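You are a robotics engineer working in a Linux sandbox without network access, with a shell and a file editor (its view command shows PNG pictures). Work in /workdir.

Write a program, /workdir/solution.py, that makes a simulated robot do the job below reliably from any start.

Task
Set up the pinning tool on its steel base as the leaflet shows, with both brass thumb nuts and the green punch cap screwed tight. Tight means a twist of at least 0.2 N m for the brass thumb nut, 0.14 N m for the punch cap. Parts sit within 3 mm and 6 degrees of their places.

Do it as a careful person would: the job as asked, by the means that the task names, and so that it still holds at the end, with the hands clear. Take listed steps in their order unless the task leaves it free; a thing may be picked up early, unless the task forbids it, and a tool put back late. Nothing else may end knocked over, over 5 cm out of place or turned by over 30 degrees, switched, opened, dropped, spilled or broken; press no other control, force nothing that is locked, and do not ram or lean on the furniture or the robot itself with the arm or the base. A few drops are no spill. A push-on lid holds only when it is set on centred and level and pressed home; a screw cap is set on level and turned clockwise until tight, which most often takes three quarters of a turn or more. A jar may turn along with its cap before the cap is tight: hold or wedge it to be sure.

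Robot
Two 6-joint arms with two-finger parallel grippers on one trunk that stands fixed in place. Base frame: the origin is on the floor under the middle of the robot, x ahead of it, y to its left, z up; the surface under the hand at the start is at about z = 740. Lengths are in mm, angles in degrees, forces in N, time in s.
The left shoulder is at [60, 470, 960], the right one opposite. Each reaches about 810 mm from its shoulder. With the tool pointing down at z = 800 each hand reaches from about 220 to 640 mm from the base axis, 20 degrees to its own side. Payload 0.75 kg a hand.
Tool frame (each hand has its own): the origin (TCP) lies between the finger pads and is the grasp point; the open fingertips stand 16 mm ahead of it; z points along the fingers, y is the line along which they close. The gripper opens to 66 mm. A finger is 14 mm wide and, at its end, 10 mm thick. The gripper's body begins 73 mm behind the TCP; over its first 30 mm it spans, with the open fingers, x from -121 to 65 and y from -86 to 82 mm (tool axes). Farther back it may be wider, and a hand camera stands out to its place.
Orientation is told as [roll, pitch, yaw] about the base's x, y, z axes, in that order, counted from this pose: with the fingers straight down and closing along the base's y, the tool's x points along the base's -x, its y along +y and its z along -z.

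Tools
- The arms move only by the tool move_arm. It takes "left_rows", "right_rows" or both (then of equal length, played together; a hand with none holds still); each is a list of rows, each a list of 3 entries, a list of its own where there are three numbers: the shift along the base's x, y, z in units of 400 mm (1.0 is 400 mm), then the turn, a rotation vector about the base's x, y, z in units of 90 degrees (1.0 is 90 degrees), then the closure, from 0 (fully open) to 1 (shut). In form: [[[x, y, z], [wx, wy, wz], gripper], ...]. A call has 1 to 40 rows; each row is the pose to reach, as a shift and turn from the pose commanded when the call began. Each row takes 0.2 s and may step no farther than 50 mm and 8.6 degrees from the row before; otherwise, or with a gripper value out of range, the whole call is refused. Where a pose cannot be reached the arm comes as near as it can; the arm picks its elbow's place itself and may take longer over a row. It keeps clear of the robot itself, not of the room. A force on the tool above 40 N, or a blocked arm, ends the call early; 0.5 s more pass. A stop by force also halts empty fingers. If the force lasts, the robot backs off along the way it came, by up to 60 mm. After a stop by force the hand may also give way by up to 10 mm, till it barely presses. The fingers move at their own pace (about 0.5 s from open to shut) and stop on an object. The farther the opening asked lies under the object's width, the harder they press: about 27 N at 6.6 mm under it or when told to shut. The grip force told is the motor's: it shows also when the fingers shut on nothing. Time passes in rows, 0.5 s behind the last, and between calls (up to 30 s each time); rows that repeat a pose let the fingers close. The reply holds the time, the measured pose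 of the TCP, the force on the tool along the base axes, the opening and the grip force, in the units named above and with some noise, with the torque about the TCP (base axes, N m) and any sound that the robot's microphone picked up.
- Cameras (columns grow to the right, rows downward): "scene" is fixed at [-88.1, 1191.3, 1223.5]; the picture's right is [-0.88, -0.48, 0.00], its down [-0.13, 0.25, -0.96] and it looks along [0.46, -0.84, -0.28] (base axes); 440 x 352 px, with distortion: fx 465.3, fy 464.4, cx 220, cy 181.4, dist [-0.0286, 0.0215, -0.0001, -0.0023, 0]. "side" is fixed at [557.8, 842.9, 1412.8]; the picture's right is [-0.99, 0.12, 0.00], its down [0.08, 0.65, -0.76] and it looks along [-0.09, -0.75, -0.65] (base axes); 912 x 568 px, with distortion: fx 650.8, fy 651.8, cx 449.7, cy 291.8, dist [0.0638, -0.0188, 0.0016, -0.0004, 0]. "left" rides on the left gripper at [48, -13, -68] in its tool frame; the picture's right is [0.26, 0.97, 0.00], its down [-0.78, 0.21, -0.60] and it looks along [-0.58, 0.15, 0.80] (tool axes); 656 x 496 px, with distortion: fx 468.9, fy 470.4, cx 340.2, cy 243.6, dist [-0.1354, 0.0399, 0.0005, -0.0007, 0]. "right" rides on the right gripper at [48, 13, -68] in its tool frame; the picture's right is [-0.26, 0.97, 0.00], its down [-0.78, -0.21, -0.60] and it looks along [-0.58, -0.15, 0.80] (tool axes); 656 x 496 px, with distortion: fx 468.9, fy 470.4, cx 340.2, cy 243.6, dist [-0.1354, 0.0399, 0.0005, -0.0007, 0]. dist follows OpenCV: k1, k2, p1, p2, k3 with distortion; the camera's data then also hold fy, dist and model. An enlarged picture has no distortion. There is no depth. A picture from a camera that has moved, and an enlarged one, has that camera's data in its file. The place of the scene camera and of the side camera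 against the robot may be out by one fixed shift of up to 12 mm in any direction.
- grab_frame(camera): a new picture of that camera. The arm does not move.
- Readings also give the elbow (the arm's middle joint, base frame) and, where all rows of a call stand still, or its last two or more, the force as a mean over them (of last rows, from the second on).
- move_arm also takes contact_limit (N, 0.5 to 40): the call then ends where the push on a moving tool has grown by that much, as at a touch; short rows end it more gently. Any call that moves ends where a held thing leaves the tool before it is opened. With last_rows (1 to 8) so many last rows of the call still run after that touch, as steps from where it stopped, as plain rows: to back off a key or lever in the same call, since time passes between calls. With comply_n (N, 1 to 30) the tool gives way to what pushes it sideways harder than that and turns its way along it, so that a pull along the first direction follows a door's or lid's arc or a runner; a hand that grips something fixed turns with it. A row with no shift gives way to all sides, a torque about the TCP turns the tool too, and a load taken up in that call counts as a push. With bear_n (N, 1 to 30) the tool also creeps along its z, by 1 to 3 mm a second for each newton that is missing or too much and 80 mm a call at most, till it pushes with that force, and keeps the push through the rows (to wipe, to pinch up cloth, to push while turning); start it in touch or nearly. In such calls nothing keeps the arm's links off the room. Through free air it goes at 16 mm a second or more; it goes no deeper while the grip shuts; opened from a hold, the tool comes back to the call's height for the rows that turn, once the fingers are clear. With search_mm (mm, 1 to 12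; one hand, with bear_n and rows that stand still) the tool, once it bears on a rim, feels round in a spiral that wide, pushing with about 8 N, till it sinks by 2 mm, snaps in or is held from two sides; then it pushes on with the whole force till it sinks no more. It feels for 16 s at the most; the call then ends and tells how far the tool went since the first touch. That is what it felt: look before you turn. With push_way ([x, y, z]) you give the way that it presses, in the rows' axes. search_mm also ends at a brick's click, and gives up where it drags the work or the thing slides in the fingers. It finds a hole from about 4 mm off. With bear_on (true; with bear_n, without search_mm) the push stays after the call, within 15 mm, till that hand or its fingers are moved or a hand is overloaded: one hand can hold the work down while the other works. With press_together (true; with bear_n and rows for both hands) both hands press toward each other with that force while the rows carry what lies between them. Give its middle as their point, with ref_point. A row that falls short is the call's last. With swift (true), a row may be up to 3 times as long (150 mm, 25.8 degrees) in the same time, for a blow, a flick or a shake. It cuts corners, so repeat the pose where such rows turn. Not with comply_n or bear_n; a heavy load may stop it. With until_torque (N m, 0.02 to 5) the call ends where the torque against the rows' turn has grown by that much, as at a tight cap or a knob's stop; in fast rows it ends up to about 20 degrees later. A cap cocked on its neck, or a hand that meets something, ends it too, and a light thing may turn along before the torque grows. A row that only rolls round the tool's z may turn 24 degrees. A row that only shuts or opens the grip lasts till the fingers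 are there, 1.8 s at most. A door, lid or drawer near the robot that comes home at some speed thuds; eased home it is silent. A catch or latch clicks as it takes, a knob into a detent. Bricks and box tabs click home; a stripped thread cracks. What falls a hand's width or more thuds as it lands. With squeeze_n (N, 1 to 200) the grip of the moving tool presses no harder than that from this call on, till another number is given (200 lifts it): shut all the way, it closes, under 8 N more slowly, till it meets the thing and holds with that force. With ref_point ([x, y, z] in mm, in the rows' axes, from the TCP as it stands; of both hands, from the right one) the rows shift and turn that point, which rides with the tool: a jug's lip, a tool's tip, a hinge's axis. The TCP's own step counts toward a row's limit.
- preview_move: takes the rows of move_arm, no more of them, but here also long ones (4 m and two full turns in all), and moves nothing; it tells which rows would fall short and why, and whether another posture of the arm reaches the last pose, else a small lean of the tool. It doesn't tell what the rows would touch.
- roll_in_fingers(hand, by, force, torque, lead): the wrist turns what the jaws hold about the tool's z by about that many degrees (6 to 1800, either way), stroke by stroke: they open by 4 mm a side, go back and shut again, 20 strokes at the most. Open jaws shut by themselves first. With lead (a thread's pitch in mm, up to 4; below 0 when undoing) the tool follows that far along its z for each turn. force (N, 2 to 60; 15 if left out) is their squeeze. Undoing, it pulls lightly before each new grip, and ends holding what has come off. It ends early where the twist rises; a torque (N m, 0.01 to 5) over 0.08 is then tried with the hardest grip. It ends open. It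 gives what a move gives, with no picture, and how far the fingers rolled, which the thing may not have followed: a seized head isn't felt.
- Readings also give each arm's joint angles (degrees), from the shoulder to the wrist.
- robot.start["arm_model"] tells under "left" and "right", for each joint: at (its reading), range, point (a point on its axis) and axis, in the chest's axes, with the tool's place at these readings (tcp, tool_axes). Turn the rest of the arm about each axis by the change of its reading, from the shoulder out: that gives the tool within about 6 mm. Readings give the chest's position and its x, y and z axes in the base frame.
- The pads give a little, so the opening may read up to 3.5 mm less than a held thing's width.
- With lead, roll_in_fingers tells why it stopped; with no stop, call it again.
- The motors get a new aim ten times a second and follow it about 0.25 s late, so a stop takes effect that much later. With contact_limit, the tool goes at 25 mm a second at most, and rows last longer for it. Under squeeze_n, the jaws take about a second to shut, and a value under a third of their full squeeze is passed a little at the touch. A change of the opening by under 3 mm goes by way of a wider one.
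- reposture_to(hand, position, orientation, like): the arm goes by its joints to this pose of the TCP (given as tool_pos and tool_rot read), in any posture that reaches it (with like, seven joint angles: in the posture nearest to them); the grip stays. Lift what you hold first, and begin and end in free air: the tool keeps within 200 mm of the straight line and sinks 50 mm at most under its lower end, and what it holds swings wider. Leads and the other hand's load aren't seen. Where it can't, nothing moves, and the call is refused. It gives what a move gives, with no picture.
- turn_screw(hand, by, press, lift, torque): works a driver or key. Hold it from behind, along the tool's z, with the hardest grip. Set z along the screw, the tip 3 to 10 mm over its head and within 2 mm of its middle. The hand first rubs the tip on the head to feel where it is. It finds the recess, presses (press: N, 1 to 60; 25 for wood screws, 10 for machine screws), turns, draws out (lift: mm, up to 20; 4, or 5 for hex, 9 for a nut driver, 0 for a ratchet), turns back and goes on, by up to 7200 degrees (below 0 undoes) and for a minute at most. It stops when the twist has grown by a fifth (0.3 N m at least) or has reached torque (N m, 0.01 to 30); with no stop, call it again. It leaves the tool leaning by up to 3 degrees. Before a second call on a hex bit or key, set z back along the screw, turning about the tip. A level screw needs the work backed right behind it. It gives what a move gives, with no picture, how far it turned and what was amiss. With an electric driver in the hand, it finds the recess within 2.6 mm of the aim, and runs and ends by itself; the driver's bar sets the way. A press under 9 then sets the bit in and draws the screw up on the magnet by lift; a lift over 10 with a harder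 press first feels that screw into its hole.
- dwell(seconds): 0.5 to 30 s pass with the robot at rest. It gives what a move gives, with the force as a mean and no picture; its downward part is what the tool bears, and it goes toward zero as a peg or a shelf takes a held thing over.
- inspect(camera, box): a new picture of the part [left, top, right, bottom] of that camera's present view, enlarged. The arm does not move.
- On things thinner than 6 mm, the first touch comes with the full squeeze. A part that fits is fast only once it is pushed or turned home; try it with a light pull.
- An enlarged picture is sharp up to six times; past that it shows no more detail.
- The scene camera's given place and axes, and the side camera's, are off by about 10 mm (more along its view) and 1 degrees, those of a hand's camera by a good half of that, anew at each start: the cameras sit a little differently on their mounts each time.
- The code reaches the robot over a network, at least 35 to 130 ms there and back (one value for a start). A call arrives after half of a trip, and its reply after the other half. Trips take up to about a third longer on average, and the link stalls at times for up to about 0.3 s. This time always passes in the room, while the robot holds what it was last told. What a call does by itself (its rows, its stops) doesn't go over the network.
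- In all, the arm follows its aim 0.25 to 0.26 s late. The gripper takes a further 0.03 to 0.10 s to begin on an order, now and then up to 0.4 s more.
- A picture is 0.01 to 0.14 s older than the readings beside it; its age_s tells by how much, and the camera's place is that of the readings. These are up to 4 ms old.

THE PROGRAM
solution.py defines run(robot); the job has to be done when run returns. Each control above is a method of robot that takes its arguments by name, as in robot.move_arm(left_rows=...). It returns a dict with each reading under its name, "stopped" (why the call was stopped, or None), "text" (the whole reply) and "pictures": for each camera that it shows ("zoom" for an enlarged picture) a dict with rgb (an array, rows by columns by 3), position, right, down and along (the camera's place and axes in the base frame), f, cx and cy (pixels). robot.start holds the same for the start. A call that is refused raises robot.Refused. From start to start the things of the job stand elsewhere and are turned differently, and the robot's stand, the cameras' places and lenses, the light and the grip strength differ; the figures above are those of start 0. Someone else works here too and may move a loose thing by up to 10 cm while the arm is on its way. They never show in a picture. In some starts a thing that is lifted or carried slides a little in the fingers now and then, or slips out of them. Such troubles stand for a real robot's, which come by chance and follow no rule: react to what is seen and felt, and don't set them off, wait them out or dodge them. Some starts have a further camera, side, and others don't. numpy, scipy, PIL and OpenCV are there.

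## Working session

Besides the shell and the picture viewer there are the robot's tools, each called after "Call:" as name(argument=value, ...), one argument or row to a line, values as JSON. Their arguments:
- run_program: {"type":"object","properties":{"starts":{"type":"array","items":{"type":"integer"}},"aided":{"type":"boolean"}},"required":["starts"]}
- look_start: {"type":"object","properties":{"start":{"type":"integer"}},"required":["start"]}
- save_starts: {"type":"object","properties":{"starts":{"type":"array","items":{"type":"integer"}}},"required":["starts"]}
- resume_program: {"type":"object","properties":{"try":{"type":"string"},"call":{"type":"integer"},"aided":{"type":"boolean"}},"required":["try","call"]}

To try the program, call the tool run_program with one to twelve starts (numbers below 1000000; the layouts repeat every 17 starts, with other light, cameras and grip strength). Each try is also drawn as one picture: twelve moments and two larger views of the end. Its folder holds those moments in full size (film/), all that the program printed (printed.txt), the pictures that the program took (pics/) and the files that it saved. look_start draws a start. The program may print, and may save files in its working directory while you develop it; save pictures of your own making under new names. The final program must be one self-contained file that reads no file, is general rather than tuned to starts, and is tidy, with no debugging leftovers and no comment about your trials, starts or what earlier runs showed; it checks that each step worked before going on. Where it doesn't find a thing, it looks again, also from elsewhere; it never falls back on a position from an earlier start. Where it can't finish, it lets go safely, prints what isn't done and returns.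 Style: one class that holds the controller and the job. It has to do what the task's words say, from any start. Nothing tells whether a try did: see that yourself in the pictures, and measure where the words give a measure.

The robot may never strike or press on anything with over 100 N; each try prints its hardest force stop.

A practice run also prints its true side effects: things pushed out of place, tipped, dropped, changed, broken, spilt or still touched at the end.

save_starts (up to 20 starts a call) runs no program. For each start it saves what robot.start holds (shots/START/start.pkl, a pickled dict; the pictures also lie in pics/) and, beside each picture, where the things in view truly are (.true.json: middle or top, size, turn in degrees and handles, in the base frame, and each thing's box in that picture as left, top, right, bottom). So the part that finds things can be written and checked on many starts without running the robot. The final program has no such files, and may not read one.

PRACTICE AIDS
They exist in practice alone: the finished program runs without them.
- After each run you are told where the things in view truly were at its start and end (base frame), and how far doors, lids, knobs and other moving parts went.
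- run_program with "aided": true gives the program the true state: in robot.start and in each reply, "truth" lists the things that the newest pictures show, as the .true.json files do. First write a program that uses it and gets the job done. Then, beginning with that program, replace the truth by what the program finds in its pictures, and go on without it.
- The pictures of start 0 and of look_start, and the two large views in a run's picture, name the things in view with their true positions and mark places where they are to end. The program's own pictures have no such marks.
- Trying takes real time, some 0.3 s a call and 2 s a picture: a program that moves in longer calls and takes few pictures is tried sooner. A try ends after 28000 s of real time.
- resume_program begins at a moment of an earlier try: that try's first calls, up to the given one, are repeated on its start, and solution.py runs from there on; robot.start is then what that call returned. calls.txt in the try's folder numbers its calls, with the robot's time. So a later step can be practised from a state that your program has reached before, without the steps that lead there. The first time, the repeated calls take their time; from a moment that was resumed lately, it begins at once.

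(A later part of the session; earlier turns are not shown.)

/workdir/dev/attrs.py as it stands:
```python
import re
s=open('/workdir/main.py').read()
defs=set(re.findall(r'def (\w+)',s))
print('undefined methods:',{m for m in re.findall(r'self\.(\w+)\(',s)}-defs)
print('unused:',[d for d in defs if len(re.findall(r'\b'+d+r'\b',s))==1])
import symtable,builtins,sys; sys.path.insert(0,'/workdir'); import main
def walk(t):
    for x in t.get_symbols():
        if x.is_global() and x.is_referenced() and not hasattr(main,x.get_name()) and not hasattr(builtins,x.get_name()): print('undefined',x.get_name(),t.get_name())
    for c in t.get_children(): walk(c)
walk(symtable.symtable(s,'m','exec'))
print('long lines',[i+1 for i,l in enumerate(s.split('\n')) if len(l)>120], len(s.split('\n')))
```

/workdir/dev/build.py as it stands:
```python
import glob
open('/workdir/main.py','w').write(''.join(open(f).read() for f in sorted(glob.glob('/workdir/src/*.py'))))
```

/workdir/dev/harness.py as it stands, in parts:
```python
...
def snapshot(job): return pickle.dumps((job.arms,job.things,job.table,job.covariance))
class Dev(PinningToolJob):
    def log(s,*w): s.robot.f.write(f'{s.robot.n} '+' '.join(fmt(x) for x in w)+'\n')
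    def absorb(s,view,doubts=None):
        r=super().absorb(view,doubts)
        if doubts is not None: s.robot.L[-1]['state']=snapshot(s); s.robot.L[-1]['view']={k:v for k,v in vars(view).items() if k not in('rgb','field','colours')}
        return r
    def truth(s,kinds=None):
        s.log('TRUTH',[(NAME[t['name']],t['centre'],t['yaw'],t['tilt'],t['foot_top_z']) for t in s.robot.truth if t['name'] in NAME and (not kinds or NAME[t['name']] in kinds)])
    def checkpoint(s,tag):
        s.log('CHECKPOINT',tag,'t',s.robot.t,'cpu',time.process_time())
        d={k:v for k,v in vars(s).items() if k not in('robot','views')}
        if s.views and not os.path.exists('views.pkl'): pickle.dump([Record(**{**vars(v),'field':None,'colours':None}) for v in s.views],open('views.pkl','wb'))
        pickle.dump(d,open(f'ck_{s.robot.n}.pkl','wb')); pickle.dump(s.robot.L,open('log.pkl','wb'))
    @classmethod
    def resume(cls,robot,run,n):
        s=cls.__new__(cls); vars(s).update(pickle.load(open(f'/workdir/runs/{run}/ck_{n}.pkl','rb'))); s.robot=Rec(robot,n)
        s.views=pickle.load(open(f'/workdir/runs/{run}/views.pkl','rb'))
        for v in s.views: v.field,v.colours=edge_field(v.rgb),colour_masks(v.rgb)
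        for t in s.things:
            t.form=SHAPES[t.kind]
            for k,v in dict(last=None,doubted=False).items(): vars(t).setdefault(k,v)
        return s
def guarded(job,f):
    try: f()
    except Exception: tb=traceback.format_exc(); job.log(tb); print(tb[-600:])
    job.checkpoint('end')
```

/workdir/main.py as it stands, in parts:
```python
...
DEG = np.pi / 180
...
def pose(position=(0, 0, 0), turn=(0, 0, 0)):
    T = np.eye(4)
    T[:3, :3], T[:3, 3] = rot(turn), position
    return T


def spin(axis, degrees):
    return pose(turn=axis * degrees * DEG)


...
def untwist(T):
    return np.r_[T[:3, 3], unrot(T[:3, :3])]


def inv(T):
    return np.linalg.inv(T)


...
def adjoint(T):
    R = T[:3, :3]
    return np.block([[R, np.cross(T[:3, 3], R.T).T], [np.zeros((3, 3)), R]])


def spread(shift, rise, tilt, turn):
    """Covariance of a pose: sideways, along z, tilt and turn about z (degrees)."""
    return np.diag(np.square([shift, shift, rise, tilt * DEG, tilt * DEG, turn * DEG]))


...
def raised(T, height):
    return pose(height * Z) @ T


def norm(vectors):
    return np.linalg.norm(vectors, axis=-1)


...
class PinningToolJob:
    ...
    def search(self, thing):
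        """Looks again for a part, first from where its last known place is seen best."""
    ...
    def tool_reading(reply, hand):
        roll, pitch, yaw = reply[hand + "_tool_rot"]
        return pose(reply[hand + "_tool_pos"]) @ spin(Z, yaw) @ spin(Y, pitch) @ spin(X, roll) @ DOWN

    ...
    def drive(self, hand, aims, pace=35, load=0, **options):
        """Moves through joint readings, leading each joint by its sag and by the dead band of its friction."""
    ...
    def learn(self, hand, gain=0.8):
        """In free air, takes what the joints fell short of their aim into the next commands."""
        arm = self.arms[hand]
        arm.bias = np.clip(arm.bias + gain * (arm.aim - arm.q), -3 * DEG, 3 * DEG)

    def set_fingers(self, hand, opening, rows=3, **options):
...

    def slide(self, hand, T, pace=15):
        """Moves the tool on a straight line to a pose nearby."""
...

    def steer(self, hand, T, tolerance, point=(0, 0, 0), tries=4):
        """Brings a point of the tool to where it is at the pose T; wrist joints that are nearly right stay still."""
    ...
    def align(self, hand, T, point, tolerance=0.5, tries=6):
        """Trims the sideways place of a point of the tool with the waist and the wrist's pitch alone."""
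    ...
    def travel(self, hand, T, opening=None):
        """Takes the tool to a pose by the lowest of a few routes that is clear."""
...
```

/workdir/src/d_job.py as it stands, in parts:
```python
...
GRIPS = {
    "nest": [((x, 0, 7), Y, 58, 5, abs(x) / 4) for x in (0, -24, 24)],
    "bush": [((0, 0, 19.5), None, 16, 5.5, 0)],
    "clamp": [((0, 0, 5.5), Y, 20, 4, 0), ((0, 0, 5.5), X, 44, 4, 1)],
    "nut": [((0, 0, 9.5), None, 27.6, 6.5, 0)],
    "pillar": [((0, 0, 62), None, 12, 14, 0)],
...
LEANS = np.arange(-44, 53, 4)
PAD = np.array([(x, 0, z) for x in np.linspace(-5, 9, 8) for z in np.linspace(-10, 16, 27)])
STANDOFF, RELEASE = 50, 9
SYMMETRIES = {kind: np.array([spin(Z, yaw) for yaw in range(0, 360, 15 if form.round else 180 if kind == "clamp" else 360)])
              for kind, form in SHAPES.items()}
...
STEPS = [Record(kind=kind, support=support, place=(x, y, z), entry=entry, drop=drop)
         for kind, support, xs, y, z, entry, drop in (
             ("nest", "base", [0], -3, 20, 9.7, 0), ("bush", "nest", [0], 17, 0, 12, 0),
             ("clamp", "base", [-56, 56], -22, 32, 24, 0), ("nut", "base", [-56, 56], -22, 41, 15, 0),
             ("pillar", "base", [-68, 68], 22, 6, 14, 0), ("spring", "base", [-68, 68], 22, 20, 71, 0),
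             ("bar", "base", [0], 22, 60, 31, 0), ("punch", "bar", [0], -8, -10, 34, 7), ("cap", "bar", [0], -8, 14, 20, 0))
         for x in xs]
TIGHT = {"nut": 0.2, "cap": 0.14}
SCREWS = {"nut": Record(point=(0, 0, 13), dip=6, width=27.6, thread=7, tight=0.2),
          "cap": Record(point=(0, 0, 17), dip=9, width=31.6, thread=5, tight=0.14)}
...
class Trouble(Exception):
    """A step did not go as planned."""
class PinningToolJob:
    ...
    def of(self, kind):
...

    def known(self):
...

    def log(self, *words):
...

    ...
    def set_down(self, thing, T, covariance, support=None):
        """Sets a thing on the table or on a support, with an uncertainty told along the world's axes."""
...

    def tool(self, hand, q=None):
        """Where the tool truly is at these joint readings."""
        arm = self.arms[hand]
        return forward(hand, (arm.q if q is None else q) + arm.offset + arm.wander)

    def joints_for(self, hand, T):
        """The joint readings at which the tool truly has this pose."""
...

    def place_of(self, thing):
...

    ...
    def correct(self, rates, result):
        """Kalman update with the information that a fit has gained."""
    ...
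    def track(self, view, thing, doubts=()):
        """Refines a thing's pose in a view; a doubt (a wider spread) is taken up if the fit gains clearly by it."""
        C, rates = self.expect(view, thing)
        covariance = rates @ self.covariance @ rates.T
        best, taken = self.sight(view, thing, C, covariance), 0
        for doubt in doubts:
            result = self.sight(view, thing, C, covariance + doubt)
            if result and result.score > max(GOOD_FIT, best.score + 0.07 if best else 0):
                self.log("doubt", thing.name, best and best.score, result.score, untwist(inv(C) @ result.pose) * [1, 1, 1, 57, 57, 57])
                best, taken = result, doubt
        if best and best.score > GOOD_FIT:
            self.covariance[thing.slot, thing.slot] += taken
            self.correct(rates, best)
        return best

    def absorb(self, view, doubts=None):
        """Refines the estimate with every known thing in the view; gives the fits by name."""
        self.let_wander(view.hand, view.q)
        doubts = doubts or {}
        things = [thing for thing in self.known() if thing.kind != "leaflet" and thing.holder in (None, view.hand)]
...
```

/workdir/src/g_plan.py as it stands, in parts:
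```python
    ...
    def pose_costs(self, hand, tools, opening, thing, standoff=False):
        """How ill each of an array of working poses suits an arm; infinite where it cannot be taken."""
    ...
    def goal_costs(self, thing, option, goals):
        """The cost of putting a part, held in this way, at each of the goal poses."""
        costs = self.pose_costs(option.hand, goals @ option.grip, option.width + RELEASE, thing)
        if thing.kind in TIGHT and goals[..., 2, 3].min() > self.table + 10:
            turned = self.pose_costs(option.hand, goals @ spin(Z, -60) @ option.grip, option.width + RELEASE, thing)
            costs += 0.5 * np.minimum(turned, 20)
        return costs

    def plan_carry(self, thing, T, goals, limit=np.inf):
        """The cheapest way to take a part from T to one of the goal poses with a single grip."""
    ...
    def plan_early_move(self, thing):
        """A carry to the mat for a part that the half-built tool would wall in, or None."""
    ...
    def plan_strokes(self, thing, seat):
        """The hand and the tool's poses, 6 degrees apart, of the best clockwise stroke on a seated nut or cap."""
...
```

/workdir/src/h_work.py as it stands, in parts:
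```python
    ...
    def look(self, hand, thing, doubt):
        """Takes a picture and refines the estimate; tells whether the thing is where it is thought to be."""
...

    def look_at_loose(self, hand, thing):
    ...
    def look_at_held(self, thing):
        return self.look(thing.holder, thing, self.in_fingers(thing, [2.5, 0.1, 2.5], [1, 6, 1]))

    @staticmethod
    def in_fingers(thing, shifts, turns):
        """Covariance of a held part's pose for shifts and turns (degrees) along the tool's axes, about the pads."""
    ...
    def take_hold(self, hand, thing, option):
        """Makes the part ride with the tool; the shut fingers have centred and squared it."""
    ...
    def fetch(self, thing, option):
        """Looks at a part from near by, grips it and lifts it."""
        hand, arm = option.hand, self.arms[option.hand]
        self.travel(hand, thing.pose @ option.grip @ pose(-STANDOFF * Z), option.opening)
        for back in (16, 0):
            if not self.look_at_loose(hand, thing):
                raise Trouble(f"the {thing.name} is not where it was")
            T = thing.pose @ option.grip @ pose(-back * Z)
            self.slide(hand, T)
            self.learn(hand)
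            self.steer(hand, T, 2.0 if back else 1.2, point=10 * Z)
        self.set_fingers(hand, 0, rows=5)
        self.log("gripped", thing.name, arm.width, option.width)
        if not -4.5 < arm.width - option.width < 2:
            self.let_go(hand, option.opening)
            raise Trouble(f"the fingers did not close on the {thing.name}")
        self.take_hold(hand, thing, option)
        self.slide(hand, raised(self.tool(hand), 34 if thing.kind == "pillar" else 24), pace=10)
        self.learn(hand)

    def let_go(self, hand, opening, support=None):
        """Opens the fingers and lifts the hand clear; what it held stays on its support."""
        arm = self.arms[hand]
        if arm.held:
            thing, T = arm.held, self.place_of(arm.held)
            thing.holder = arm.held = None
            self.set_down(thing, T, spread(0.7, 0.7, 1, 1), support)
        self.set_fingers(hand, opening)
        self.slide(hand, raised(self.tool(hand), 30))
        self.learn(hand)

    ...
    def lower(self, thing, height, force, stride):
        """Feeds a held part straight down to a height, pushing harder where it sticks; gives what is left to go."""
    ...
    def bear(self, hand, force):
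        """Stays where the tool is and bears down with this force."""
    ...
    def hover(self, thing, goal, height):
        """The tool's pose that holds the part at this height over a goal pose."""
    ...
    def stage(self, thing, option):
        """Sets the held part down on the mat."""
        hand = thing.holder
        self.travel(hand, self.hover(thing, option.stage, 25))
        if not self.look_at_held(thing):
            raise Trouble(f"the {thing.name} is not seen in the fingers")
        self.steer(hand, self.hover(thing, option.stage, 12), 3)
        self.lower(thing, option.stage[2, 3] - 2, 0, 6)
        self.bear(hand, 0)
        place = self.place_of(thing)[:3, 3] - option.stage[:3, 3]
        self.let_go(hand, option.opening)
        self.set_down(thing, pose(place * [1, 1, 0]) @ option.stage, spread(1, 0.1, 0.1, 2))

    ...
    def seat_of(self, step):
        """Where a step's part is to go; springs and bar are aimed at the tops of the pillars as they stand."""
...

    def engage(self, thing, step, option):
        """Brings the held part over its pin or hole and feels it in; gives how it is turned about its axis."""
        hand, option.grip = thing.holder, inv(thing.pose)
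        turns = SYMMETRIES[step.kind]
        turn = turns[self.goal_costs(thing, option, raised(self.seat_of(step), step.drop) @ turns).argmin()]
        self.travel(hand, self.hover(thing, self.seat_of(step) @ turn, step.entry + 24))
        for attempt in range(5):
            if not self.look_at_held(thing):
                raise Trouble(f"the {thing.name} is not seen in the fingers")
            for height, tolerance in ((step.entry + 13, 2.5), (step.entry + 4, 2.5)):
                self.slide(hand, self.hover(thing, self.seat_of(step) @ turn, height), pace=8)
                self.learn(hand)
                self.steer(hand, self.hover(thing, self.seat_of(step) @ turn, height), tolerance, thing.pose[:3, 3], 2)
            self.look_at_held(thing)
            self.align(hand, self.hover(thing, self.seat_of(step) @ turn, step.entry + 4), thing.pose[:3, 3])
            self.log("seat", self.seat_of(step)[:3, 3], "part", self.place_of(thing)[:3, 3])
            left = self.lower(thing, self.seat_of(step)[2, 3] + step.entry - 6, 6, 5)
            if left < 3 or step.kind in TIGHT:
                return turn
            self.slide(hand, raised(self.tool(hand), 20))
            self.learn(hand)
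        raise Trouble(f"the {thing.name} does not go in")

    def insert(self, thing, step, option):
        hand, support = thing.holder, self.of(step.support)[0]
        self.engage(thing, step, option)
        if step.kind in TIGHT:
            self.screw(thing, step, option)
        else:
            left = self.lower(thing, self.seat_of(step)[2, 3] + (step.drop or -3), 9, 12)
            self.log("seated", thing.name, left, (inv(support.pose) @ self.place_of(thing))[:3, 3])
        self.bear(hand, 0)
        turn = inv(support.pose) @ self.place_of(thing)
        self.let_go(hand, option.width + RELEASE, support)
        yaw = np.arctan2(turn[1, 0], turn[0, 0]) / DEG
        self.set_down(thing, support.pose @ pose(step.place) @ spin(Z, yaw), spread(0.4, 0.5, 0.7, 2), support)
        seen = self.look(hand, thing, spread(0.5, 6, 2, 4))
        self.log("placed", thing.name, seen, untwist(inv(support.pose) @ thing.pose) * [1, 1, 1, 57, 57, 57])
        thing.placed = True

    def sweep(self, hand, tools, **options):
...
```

```bash
cd /workdir; python3 - <<'EOF'
def sub(f,a,b,n=1):
    s=open(f).read(); assert a in s,(f,a); open(f,'w').write(s.replace(a,b) if n==0 else s.replace(a,b,n))
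sub('src/d_job.py',"np.linspace(-5, 9, 8)","np.linspace(-6, 8, 8)")
sub('src/d_job.py',"point=(0, 0, 13), dip=6","point=(0, 0, 13.5), dip=6")
sub('src/d_job.py','TIGHT = {"nut": 0.2, "cap": 0.14}\n','')
sub('src/g_plan.py','''        costs = self.pose_costs(option.hand, goals @ option.grip, option.width + RELEASE, thing)
        if thing.kind in TIGHT and goals[..., 2, 3].min() > self.table + 10:
            turned = self.pose_costs(option.hand, goals @ spin(Z, -60) @ option.grip, option.width + RELEASE, thing)
            costs += 0.5 * np.minimum(turned, 20)
        return costs
''','''        return self.pose_costs(option.hand, goals @ option.grip, option.width + RELEASE, thing)
''')
sub('src/d_job.py','''    def tool(self, hand, q=None):''','''    def jog_base(self):
        """Work on the base may have shifted it a little, with all that is on it."""
        base, rates = self.of("base")[0], np.zeros((len(self.covariance), 6))
        for thing in self.known():
            if thing is base or thing.placed:
                rates[thing.slot] = adjoint(inv(thing.pose) @ base.pose)
        self.covariance += rates @ spread(0.6, 0, 0, 0.3) @ rates.T

    def tool(self, hand, q=None):''')
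sub('src/d_job.py','''            self.correct(rates, best)
        return best
''','''            self.correct(rates, best)
            thing.doubted = False
        elif best and best.score < 0.3 and best.share > 0.6 and best.length > 120:
            self.log("doubted", thing.name, best.score, best.share, best.length)
            thing.doubted = True
        return best
''')
s=open('src/h_work.py').read()
a=s.index("    def engage(self")
s=s[:a]+'''    def engage(self, thing, step, option):
        """Brings the held part over its pin or hole and feels it in."""
        hand, option.grip = thing.holder, inv(thing.pose)
        turns = SYMMETRIES[step.kind]
        turn = turns[self.goal_costs(thing, option, raised(self.seat_of(step), step.drop) @ turns).argmin()]
        self.travel(hand, self.hover(thing, self.seat_of(step) @ turn, step.entry + 24))
        for attempt in range(5):
            self.look_at_held(thing)
            for height in (step.entry + 13, step.entry + 4):
                T = self.hover(thing, self.seat_of(step) @ turn, height)
                self.slide(hand, T, pace=8)
                self.learn(hand)
                self.steer(hand, T, 2.5, thing.pose[:3, 3], 2)
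            self.look_at_held(thing)
            self.align(hand, self.hover(thing, self.seat_of(step) @ turn, step.entry + 4), thing.pose[:3, 3])
            self.log("seat", self.seat_of(step)[:3, 3], "part", untwist(inv(self.seat_of(step) @ turn) @ self.place_of(thing)) * [1, 1, 1, 57, 57, 57])
            if self.lower(thing, self.seat_of(step)[2, 3] + step.entry - 6, 6, 5) < 3:
                return
            self.slide(hand, raised(self.tool(hand), 20))
            self.learn(hand)
        raise Trouble(f"the {thing.name} does not go in")

    def misplacement(self, thing, step):
        """How far a part is from its place: sideways, upward, and in degrees."""
        seat = self.of(step.support)[0].pose @ pose(step.place)
        errors = np.array([untwist(inv(seat @ turn) @ thing.pose) for turn in SYMMETRIES[step.kind]])
        error = errors[norm(errors[:, 3:]).argmin()]
        return norm(error[:2]), error[2], norm(error[3:5] if thing.form.round else error[3:]) / DEG

    def insert(self, thing, step, option):
        """Fits the held part, lets go of it and checks by sight that it sits in its place."""
        hand, support = thing.holder, self.of(step.support)[0]
        self.engage(thing, step, option)
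        rest = SCREWS[step.kind].thread if step.kind in SCREWS else 0
        left = self.lower(thing, self.seat_of(step)[2, 3] + rest + step.drop - 0.5, 9, 12)
        self.bear(hand, 0)
        held = inv(support.pose) @ self.place_of(thing)
        self.log("seated", thing.name, left, held[:3, 3])
        self.let_go(hand, option.width + RELEASE)
        seat = raised(support.pose @ pose(step.place), rest + left * (left > 3))
        self.set_down(thing, seat @ spin(Z, np.arctan2(held[1, 0], held[0, 0]) / DEG), spread(0.5, 0.7, 0.7, 2), support)
        thing.placed = True
        self.jog_base()
        seen = self.look(hand, thing, spread(0.5, 6, 2, 4))
        aside, above, degrees = self.misplacement(thing, step)
        self.log("placed", thing.name, seen, aside, above, degrees)
        if not seen or aside > 2.5 or above > rest + 2.5 or degrees > 4.5:
            thing.placed, thing.doubted = False, not seen
            raise Trouble(f"the {thing.name} does not sit in its place")

    def sweep(self, hand, tools, **options):
        """Moves each joint by as much as it changes along these poses of the tool."""
        joints = self.joints_for(hand, tools)
        return self.drive(hand, self.arms[hand].q + joints[1:] - joints[0], **options)

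    def twist_felt(self, hand, reply):
        return -np.dot(reply[hand + "_wrist_torque"], self.tool_reading(reply, hand)[:3, 2])

    def wring(self, hand, tools, enough):
        """Turns on in small steps till the wrist feels enough twist; gives the most that it felt."""
        most = 0
        for step in range(min(len(tools) - 1, 14)):
            most = max(most, self.twist_felt(hand, self.sweep(hand, tools[step:step + 2], until_torque=1)))
            self.log("  wring", step, most, self.arms[hand].width)
            if most > enough:
                break
        return most

    def tighten(self, thing, step):
        """Turns a nut or cap that stands on its thread, stroke by stroke, till it has taken the twist asked for."""
        screw, plan = SCREWS[thing.kind], self.plan_strokes(thing, self.seat_of(step))
        if not np.isfinite(plan.cost):
            raise Trouble(f"the {thing.name} cannot be turned from any side")
        hand, arm, height = plan.hand, self.arms[plan.hand], np.clip(self.misplacement(thing, step)[1], 0, 10)
        self.travel(hand, raised(self.seat_of(step), height + 25) @ plan.grips[0], screw.width + RELEASE)
        self.look(hand, thing, spread(0.5, 3, 2, 4))
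        self.slide(hand, raised(self.seat_of(step), height) @ plan.grips[0], pace=8)
        frictions, twists, snug = [0.07], [0], False
        for stroke in range(650 // len(plan.grips)):
            heights = np.linspace(height, max(height - len(plan.grips) / 30, 0), len(plan.grips))
            tools = np.array([raised(self.seat_of(step), z) @ grip for z, grip in zip(heights, plan.grips)])
            self.learn(hand)
            self.steer(hand, tools[0], 1.8, 10 * Z, 3)
            reply = self.set_fingers(hand, 0, rows=4)
            width, before = arm.width, inv(self.seat_of(step)) @ self.tool(hand) @ inv(plan.grips[0])
            if snug:
                twists.append(self.wring(hand, tools, 1.3 * screw.tight + np.median(frictions)) - np.median(frictions))
                snug = twists[-1] > 0.5 * screw.tight
            else:
                reply = self.sweep(hand, tools, until_torque=0.8 * screw.tight)
                snug = bool(reply["stopped"])
                frictions += [] if snug else [self.twist_felt(hand, reply)]
            self.log("stroke", stroke, height, before[:3, 3], width, self.twist_felt(hand, reply), reply[hand + "_gripper_force"], twists)
            self.set_fingers(hand, screw.width + RELEASE, rows=2)
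            if max(twists) > 1.2 * screw.tight or sum(twist > 0.5 * screw.tight for twist in twists) > 3:
                break
            height = heights[-1]
            self.debug_stroke(hand, stroke)
            done = norm(self.joints_for(hand, tools) - arm.q).argmin()
            if done:
                self.sweep(hand, raised(self.seat_of(step), height) @ plan.grips[done::-1])
        self.let_go(hand, screw.width + RELEASE)
        support = self.of(step.support)[0]
        self.set_down(thing, support.pose @ pose(step.place), spread(0.4, 1, 0.7, 2), support)
        self.jog_base()
        seen = self.look(hand, thing, spread(0.5, 6, 2, 4))
        self.log("tightened", thing.name, twists, seen, self.misplacement(thing, step))
        if max(twists) < screw.tight:
            raise Trouble(f"the {thing.name} is not tight")

    # ------------------------------------------------------------ the job

    def recover(self):
        """After a mishap: puts back what a hand still holds, and notes what it has lost."""
        for hand, arm in self.arms.items():
            thing = arm.held
            if thing and arm.width > thing.taken.width - 6:
                self.slide(hand, raised(self.tool(hand), 30))
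                self.stage(thing, thing.taken)
            elif thing:
                thing.last, thing.pose, thing.holder, arm.held = self.place_of(thing), None, None, None

    def place_part(self, step):
        """Brings a loose part of the step's kind to its place, by way of the mat if need be; gives it once it is there."""
        for thing in self.things:
            lost = thing.pose is None and thing.kind == step.kind
            if lost or (thing.doubted and not thing.placed and thing.kind in GRIPS):
                self.search(thing)
        goals = raised(self.seat_of(step), step.drop) @ SYMMETRIES[step.kind]
        loose = [thing for thing in self.of(step.kind) if not thing.placed and thing.pose is not None]
        if not loose:
            raise Trouble(f"the {step.kind} is not found")
        thing = min(loose, key=lambda thing: self.plan_carry(thing, thing.pose, goals).total)
        option = self.plan(thing, goals)
        if not np.isfinite(option.total):
            raise Trouble(f"the {thing.name} is out of reach")
        self.log("plan", thing.name, option.hand, option.total, option.stage is not None, np.degrees(self.joints_for(option.hand, thing.pose @ option.grip)))
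        self.fetch(thing, option)
        if option.stage is None:
            self.insert(thing, step, option)
            return thing
        self.stage(thing, option)

    def do_step(self, step):
        thing, mishaps = None, 0
        while True:
            try:
                thing = thing or self.place_part(step)
                if thing and step.kind in SCREWS:
                    self.tighten(thing, step)
                if thing:
                    return
            except Trouble as trouble:
                self.log("TROUBLE", trouble)
                mishaps += 1
                if mishaps > self.patience:
                    raise
                self.recover()

    def move_early(self):
        for thing in self.known():
            option = self.plan_early_move(thing) if thing.kind in GRIPS else None
            if option:
                self.fetch(thing, option)
                self.stage(thing, option)
'''
s=s.replace('''        return self.look(thing.holder, thing, self.in_fingers(thing, [2.5, 0.1, 2.5], [1, 6, 1]))
''','''        if not self.look(thing.holder, thing, self.in_fingers(thing, [2.5, 0.1, 2.5], [1, 6, 1])):
            raise Trouble(f"the {thing.name} is not seen in the fingers")
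''').replace('''        if not self.look_at_held(thing):
            raise Trouble(f"the {thing.name} is not seen in the fingers")
        self.steer''','''        self.look_at_held(thing)
        self.steer''').replace('''            if not self.look_at_loose(hand, thing):
''','''            if not self.look_at_loose(hand, thing):
                thing.doubted = True
''').replace('''        self.take_hold(hand, thing, option)
''','''        thing.taken = Record(**{**vars(option), "stage": thing.pose})
        self.take_hold(hand, thing, option)
''').replace("def let_go(self, hand, opening, support=None):","def let_go(self, hand, opening):").replace("spread(0.7, 0.7, 1, 1), support)","spread(0.7, 0.7, 1, 1))").replace("; what it held stays on its support","")
open('src/h_work.py','w').write(s)
sub('dev/harness.py',"class Dev(PinningToolJob):\n","class Dev(PinningToolJob):\n    patience=0\n    def debug_stroke(s,hand,k): pass\n")
EOF
python3 dev/build.py; python3 dev/attrs.py | grep -v top
cat > solution.py <<'EOF'
import sys; sys.path.insert(0,'/workdir/dev')
from harness import *
def run(robot):
    job=Dev.resume(robot,'014_start9',304)
    def f():
        job.let_go('left',37); t=job.of('nut')[1]; b=job.of('base')[0]
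        job.set_down(t,b.pose@pose(STEPS[4].place),spread(.4,1,.7,2),b); job.jog_base(); job.look('left',t,spread(.5,6,2,4))
        for i,step in list(enumerate(STEPS))[5:]:
            job.do_step(step); job.truth([step.kind,'base']); job.checkpoint(i)
    guarded(job,f)
EOF
```

```text
undefined methods: {'debug_stroke'}
unused: ['move_early', '__init__', 'do_step', 'start_arms']
long lines [529, 539, 731, 947, 1144, 1236, 1239, 1439, 1464, 1516, 1547, 1560] 1589
```

Call:
resume_program(
  try="014_start9",
  call=304,
  aided=true,
)

```text
start 9: the program ran to its end; ended at 1071 s after 205 calls; force stops 1, the hardest at 40 N; side effects: none; picture: runs/016_start9/film.png
truly, at the start (base frame, mm): tool base middle [450.0, 126.0, 768.0], turned -86.0 degrees; nest block middle [398.0, -57.0, 746.0], turned 90.0 degrees; anvil bush middle [347.0, 191.0, 752.0], turned 128.0 degrees; strap clamp middle [384.0, -242.0, 744.0], turned 8.0 degrees; guide pillar middle [576.0, 368.0, 788.0], turned -90.0 degrees; die spring middle [461.0, 295.0, 760.0], turned -178.0 degrees; strap clamp middle [362.0, 40.0, 744.0], turned -88.0 degrees; guide pillar middle [576.0, 252.0, 788.0], turned -90.0 degrees; die spring middle [417.0, 279.0, 760.0], turned 107.0 degrees; top bar middle [550.0, -72.0, 752.0], turned -179.0 degrees; punch middle [533.0, 428.0, 746.0], turned -92.0 degrees; brass thumb nut middle [561.0, 127.0, 747.0], turned -102.0 degrees; brass thumb nut middle [422.0, 339.0, 747.0], turned -85.0 degrees; punch cap middle [325.0, -28.0, 757.0], turned 126.0 degrees; yellow plug middle [355.0, -309.0, 746.0], turned 0.0 degrees; blue plug middle [390.0, -321.0, 746.0], turned 0.0 degrees
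truly, at the end (base frame, mm): tool base middle [425.0, 136.0, 768.0], turned -99.0 degrees; nest block middle [422.0, 136.0, 766.0], turned -100.0 degrees; strap clamp middle [395.0, 83.0, 776.0], turned -76.0 degrees; guide pillar middle [576.0, 368.0, 788.0], turned -90.0 degrees; die spring middle [461.0, 295.0, 760.0], turned -178.0 degrees; strap clamp middle [413.0, 194.0, 776.0], turned -100.0 degrees; guide pillar middle [576.0, 252.0, 788.0], turned -90.0 degrees; die spring middle [376.0, 306.0, 760.0], turned 105.0 degrees; top bar middle [550.0, -72.0, 752.0], turned -179.0 degrees; punch middle [533.0, 428.0, 746.0], turned -92.0 degrees; brass thumb nut middle [395.0, 84.0, 791.0], turned 147.0 degrees; brass thumb nut middle [413.0, 194.0, 788.0], turned -117.0 degrees; punch cap middle [325.0, -28.0, 757.0], turned 126.0 degrees; leaflet middle [745.0, 100.0, 873.0], turned -90.0 degrees; yellow plug middle [355.0, -309.0, 746.0], turned 0.0 degrees; blue plug middle [390.0, -321.0, 746.0], turned 0.0 degrees
Traceback (most recent call last):
  File "/workdir/dev/harness.py", line 51, in guarded
    try: f()
         ~^^
  File "solution.py", line 9, in f
    job.do_step(step); job.truth([step.kind,'base']); job.checkpoint(i)
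    ~~~~~~~~~~~^^^^^^
  File "/workdir/main.py", line 1573, in do_step
    self.tighten(thing, step)
    ~~~~~~~~~~~~^^^^^^^^^^^^^
  File "/workdir/main.py", line 1532, in tighten
    raise Trouble(f"the {thing.name} is not tight")
main.Trouble: the nut 1 is not tight
```

```bash
cd /workdir; cat > dev/lg.sh <<'EOF'
#!/bin/bash
# lg.sh run [from] [to] [exclude regex]
grep -v "travel${4:+\|$4}" /workdir/runs/$1/log.txt | awk -v a=${2:-0} -v b=${3:-99999} '$1>=a && $1<=b' | sed -e "s/\.0\([],]\)/\1/g" -e 's/  */ /g' -e "s/[(']//g" -e "s/)//g" | cut -c1-${W:-220}
EOF
chmod +x dev/lg.sh; dev/lg.sh 016_start9 0 9999 "steer [01] \|align"
```

```text
307 look {base: 0.91, bar: 0.76, nest: 0.84, clamp 1: 0.89, clamp 2: 0.91, nut 1: 0.66, nut 2: 0.72, bush: 0.82}
307 plan nut 1 left 1.48 False [-33.91 58.29 53.34 -0.98 56.94 -3.9 ]
309 look {nut 1: 0.77}
311 look {nut 1: 0.75}
313 gripped nut 1 25.80 27.60
316 look {nut 1: 0.68, base: 0.88, clamp 1: 0.89, cap: 0.69}
319 look {nut 1: 0.71, base: 0.94, bar: 0.78, clamp 1: 0.93}
322 seat [434.02 70.79 780.87] part [-0.55 0.14 15.87 0.02 -0.13 -0.19]
323 lower 0 4.00 [434.98 70. ] [1.1, -0.6, 0.5]
324 lower 0 3.80 [435.08 69.9 ] [0, 1.5, 5.4]
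325 lower 3 -1.01 [434.37 71.24] [1.8, -0.7, -0.7]
326 lower 0 0.29 [434.16 71.14] [0.3, 1.1, 2.9]
327 seated nut 1 0.29 [ 55.72 -21.83 47.79]
330 look {base: 0.98, bar: 0.78, nut 1: 0.71}
330 placed nut 1 True 0.38 6.61 0.61
332 doubt nut 1 0.60 0.74 [-0.28 0.96 -1.38 -0.1 -1.53 -0.02]
332 look {base: 0.85, nest: 0.87, clamp 1: 0.69, nut 1: 0.74, nut 2: 0.34, bush: 0.86}
336 steer 3 2.52
338 stroke 0 6.61 [0.52 1.18 9.41] 26.50 0.04 27.20 [0]
342 steer 2 0.94
344 stroke 1 5.75 [0.14 0.15 4.31] 26.40 0.06 27.00 [0]
348 steer 2 1.57
350 stroke 2 4.88 [-0.44 1.41 4.41] 26.70 0.04 27.10 [0]
355 steer 3 1.92
357 stroke 3 4.01 [ 0.42 -1.4 2.79] 26.70 0.05 26.60 [0]
362 steer 3 2.93
364 stroke 4 3.15 [-0.48 -1.12 1.33] 26.40 0.10 27.10 [0]
369 steer 3 1.86
371 stroke 5 2.28 [-1.38 0.81 0.82] 26.80 0.04 27.30 [0]
376 steer 3 1.88
378 stroke 6 1.41 [-1.6 1.13 3.02] 26.50 0.02 27.00 [0]
383 steer 3 12.62
384 TEXT [stops so far: 1, the hardest at 40 N, stopped in row 1 left hand: the force on the tool passed its limit at 40 N the readings are from after the stop; the commanded pose is now the measured one]
384 stopped stopped in row 1 left hand: the force on the tool passed its limit at 40 N the readings are from after the stop; the commanded pose is now the measured one
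385 TEXT [stops so far: 1, the hardest at 40 N]
385 stroke 7 0.55 [-3.21 4.75 11.39] 4.00 0.04 21.50 [0]
386 TEXT [stops so far: 1, the hardest at 40 N]
387 TEXT [stops so far: 1, the hardest at 40 N]
388 TEXT [stops so far: 1, the hardest at 40 N]
389 TEXT [stops so far: 1, the hardest at 40 N]
390 TEXT [stops so far: 1, the hardest at 40 N]
390 steer 3 4.03
391 TEXT [stops so far: 1, the hardest at 40 N]
392 TEXT [stops so far: 1, the hardest at 40 N]
392 stroke 8 0.00 [-1.06 -1.69 -2.47] 26.30 0.05 27.10 [0]
393 TEXT [stops so far: 1, the hardest at 40 N]
394 TEXT [stops so far: 1, the hardest at 40 N]
395 TEXT [stops so far: 1, the hardest at 40 N]
396 TEXT [stops so far: 1, the hardest at 40 N]
397 TEXT [stops so far: 1, the hardest at 40 N]
397 steer 3 0.82
398 TEXT [stops so far: 1, the hardest at 40 N]
399 TEXT [stops so far: 1, the hardest at 40 N]
399 stroke 9 0.00 [-2.04 -0.86 0.15] 25.90 0.07 27.30 [0]
400 TEXT [stops so far: 1, the hardest at 40 N]
401 TEXT [stops so far: 1, the hardest at 40 N]
402 TEXT [stops so far: 1, the hardest at 40 N]
403 TEXT [stops so far: 1, the hardest at 40 N]
404 TEXT [stops so far: 1, the hardest at 40 N]
404 steer 3 4.10
405 TEXT [stops so far: 1, the hardest at 40 N]
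406 TEXT [stops so far: 1, the hardest at 40 N]
406 stroke 10 0.00 [-1.2 -4.19 -0.66] 26.20 0.05 27.30 [0]
407 TEXT [stops so far: 1, the hardest at 40 N]
408 TEXT [stops so far: 1, the hardest at 40 N]
409 TEXT [stops so far: 1, the hardest at 40 N]
410 TEXT [stops so far: 1, the hardest at 40 N]
411 TEXT [stops so far: 1, the hardest at 40 N]
411 steer 3 31.30
412 TEXT [stops so far: 1, the hardest at 40 N]
413 TEXT [stops so far: 1, the hardest at 40 N]
413 stroke 11 0.00 [ 17.03 -18.57 -3.36] 0.10 0.08 20.80 [0]
414 TEXT [stops so far: 1, the hardest at 40 N]
415 TEXT [stops so far: 1, the hardest at 40 N]
416 TEXT [stops so far: 1, the hardest at 40 N]
417 TEXT [stops so far: 1, the hardest at 40 N]
418 TEXT [stops so far: 1, the hardest at 40 N]
418 steer 3 5.46
419 TEXT [stops so far: 1, the hardest at 40 N]
420 TEXT [stops so far: 1, the hardest at 40 N]
420 stroke 12 0.00 [-4.59 9.32 0.59] 0.10 -0.02 21.30 [0]
421 TEXT [stops so far: 1, the hardest at 40 N]
422 TEXT [stops so far: 1, the hardest at 40 N]
423 TEXT [stops so far: 1, the hardest at 40 N]
424 TEXT [stops so far: 1, the hardest at 40 N]
425 TEXT [stops so far: 1, the hardest at 40 N]
425 steer 3 6.79
426 TEXT [stops so far: 1, the hardest at 40 N]
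427 TEXT [stops so far: 1, the hardest at 40 N]
427 stroke 13 0.00 [ 19.47 -23.83 2.67] 0.00 0.03 21.30 [0]
428 TEXT [stops so far: 1, the hardest at 40 N]
429 TEXT [stops so far: 1, the hardest at 40 N]
430 TEXT [stops so far: 1, the hardest at 40 N]
431 TEXT [stops so far: 1, the hardest at 40 N]
432 TEXT [stops so far: 1, the hardest at 40 N]
432 steer 3 2.47
433 TEXT [stops so far: 1, the hardest at 40 N]
434 TEXT [stops so far: 1, the hardest at 40 N]
434 stroke 14 0.00 [ 8.16 -15.5 -0.81] 0.00 0.07 21.70 [0]
435 TEXT [stops so far: 1, the hardest at 40 N]
436 TEXT [stops so far: 1, the hardest at 40 N]
437 TEXT [stops so far: 1, the hardest at 40 N]
438 TEXT [stops so far: 1, the hardest at 40 N]
439 TEXT [stops so far: 1, the hardest at 40 N]
439 steer 3 2.75
440 TEXT [stops so far: 1, the hardest at 40 N]
441 TEXT [stops so far: 1, the hardest at 40 N]
441 stroke 15 0.00 [ 15. -24.57 -0.13] 0.00 0.02 19.60 [0]
442 TEXT [stops so far: 1, the hardest at 40 N]
443 TEXT [stops so far: 1, the hardest at 40 N]
444 TEXT [stops so far: 1, the hardest at 40 N]
445 TEXT [stops so far: 1, the hardest at 40 N]
446 TEXT [stops so far: 1, the hardest at 40 N]
446 steer 3 6.01
447 TEXT [stops so far: 1, the hardest at 40 N]
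448 TEXT [stops so far: 1, the hardest at 40 N]
448 stroke 16 0.00 [ 17.35 -23.22 -2.38] 0.00 0.01 21.10 [0]
449 TEXT [stops so far: 1, the hardest at 40 N]
450 TEXT [stops so far: 1, the hardest at 40 N]
451 TEXT [stops so far: 1, the hardest at 40 N]
452 TEXT [stops so far: 1, the hardest at 40 N]
453 TEXT [stops so far: 1, the hardest at 40 N]
453 steer 3 2.49
454 TEXT [stops so far: 1, the hardest at 40 N]
455 TEXT [stops so far: 1, the hardest at 40 N]
455 stroke 17 0.00 [ 25.79 -27.76 5.68] 0.00 -0.00 19.70 [0]
456 TEXT [stops so far: 1, the hardest at 40 N]
457 TEXT [stops so far: 1, the hardest at 40 N]
458 TEXT [stops so far: 1, the hardest at 40 N]
459 TEXT [stops so far: 1, the hardest at 40 N]
460 TEXT [stops so far: 1, the hardest at 40 N]
460 steer 3 27.93
461 TEXT [stops so far: 1, the hardest at 40 N]
462 TEXT [stops so far: 1, the hardest at 40 N]
462 stroke 18 0.00 [-14.17 14.61 2.51] 0.00 -0.01 19.60 [0]
463 TEXT [stops so far: 1, the hardest at 40 N]
464 TEXT [stops so far: 1, the hardest at 40 N]
465 TEXT [stops so far: 1, the hardest at 40 N]
466 TEXT [stops so far: 1, the hardest at 40 N]
467 TEXT [stops so far: 1, the hardest at 40 N]
467 steer 3 1.43
468 TEXT [stops so far: 1, the hardest at 40 N]
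469 TEXT [stops so far: 1, the hardest at 40 N]
469 stroke 19 0.00 [-1.5 1.19 0.47] 0.00 0.03 21.10 [0]
470 TEXT [stops so far: 1, the hardest at 40 N]
471 TEXT [stops so far: 1, the hardest at 40 N]
472 TEXT [stops so far: 1, the hardest at 40 N]
473 TEXT [stops so far: 1, the hardest at 40 N]
474 TEXT [stops so far: 1, the hardest at 40 N]
474 steer 3 0.50
475 TEXT [stops so far: 1, the hardest at 40 N]
476 TEXT [stops so far: 1, the hardest at 40 N]
476 stroke 20 0.00 [-0.35 -0.34 -0.85] 0.00 -0.02 21.10 [0]
477 TEXT [stops so far: 1, the hardest at 40 N]
478 TEXT [stops so far: 1, the hardest at 40 N]
479 TEXT [stops so far: 1, the hardest at 40 N]
480 TEXT [stops so far: 1, the hardest at 40 N]
481 TEXT [stops so far: 1, the hardest at 40 N]
481 steer 3 1.00
482 TEXT [stops so far: 1, the hardest at 40 N]
483 TEXT [stops so far: 1, the hardest at 40 N]
483 stroke 21 0.00 [-1.49 0.13 -3.17] 0.30 0.05 21.30 [0]
484 TEXT [stops so far: 1, the hardest at 40 N]
485 TEXT [stops so far: 1, the hardest at 40 N]
486 TEXT [stops so far: 1, the hardest at 40 N]
487 TEXT [stops so far: 1, the hardest at 40 N]
488 TEXT [stops so far: 1, the hardest at 40 N]
488 steer 3 4.16
489 TEXT [stops so far: 1, the hardest at 40 N]
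490 TEXT [stops so far: 1, the hardest at 40 N]
490 stroke 22 0.00 [-3.51 -2.26 -0.45] 0.00 0.06 21.60 [0]
491 TEXT [stops so far: 1, the hardest at 40 N]
492 TEXT [stops so far: 1, the hardest at 40 N]
493 TEXT [stops so far: 1, the hardest at 40 N]
494 TEXT [stops so far: 1, the hardest at 40 N]
495 TEXT [stops so far: 1, the hardest at 40 N]
495 steer 3 3.86
496 TEXT [stops so far: 1, the hardest at 40 N]
497 TEXT [stops so far: 1, the hardest at 40 N]
497 stroke 23 0.00 [-2.49 0.55 0.55] 0.20 0.02 21.00 [0]
498 TEXT [stops so far: 1, the hardest at 40 N]
499 TEXT [stops so far: 1, the hardest at 40 N]
500 TEXT [stops so far: 1, the hardest at 40 N]
501 TEXT [stops so far: 1, the hardest at 40 N]
502 TEXT [stops so far: 1, the hardest at 40 N]
502 steer 3 5.23
503 TEXT [stops so far: 1, the hardest at 40 N]
504 TEXT [stops so far: 1, the hardest at 40 N]
504 stroke 24 0.00 [ 0.11 -5.81 -1.42] 0.00 0.03 21.10 [0]
505 TEXT [stops so far: 1, the hardest at 40 N]
506 TEXT [stops so far: 1, the hardest at 40 N]
507 TEXT [stops so far: 1, the hardest at 40 N]
508 TEXT [stops so far: 1, the hardest at 40 N]
509 doubted nut 1 0.09 1.00 884.26
509 look {base: 0.06, rack: 0.7, nest: 0.02, clamp 1: 0.06, nut 1: 0.09, bush: 0.04}
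509 tightened nut 1 [0] False 1.0747953372735836e-05, -6.667282832495403e-07, 0.0
509 TROUBLE the nut 1 is not tight
509 Traceback most recent call last: File "/workdir/dev/harness.py", line 51, in guarded try: f ~^^ File "solution.py", line 9, in f job.do_stepstep; job.truth[step.kind,base]; job.checkpointi ~~~~~~~~~~~^^^^^^ File "/wo
509 CHECKPOINT end t 1070.90 cpu 13.83
```

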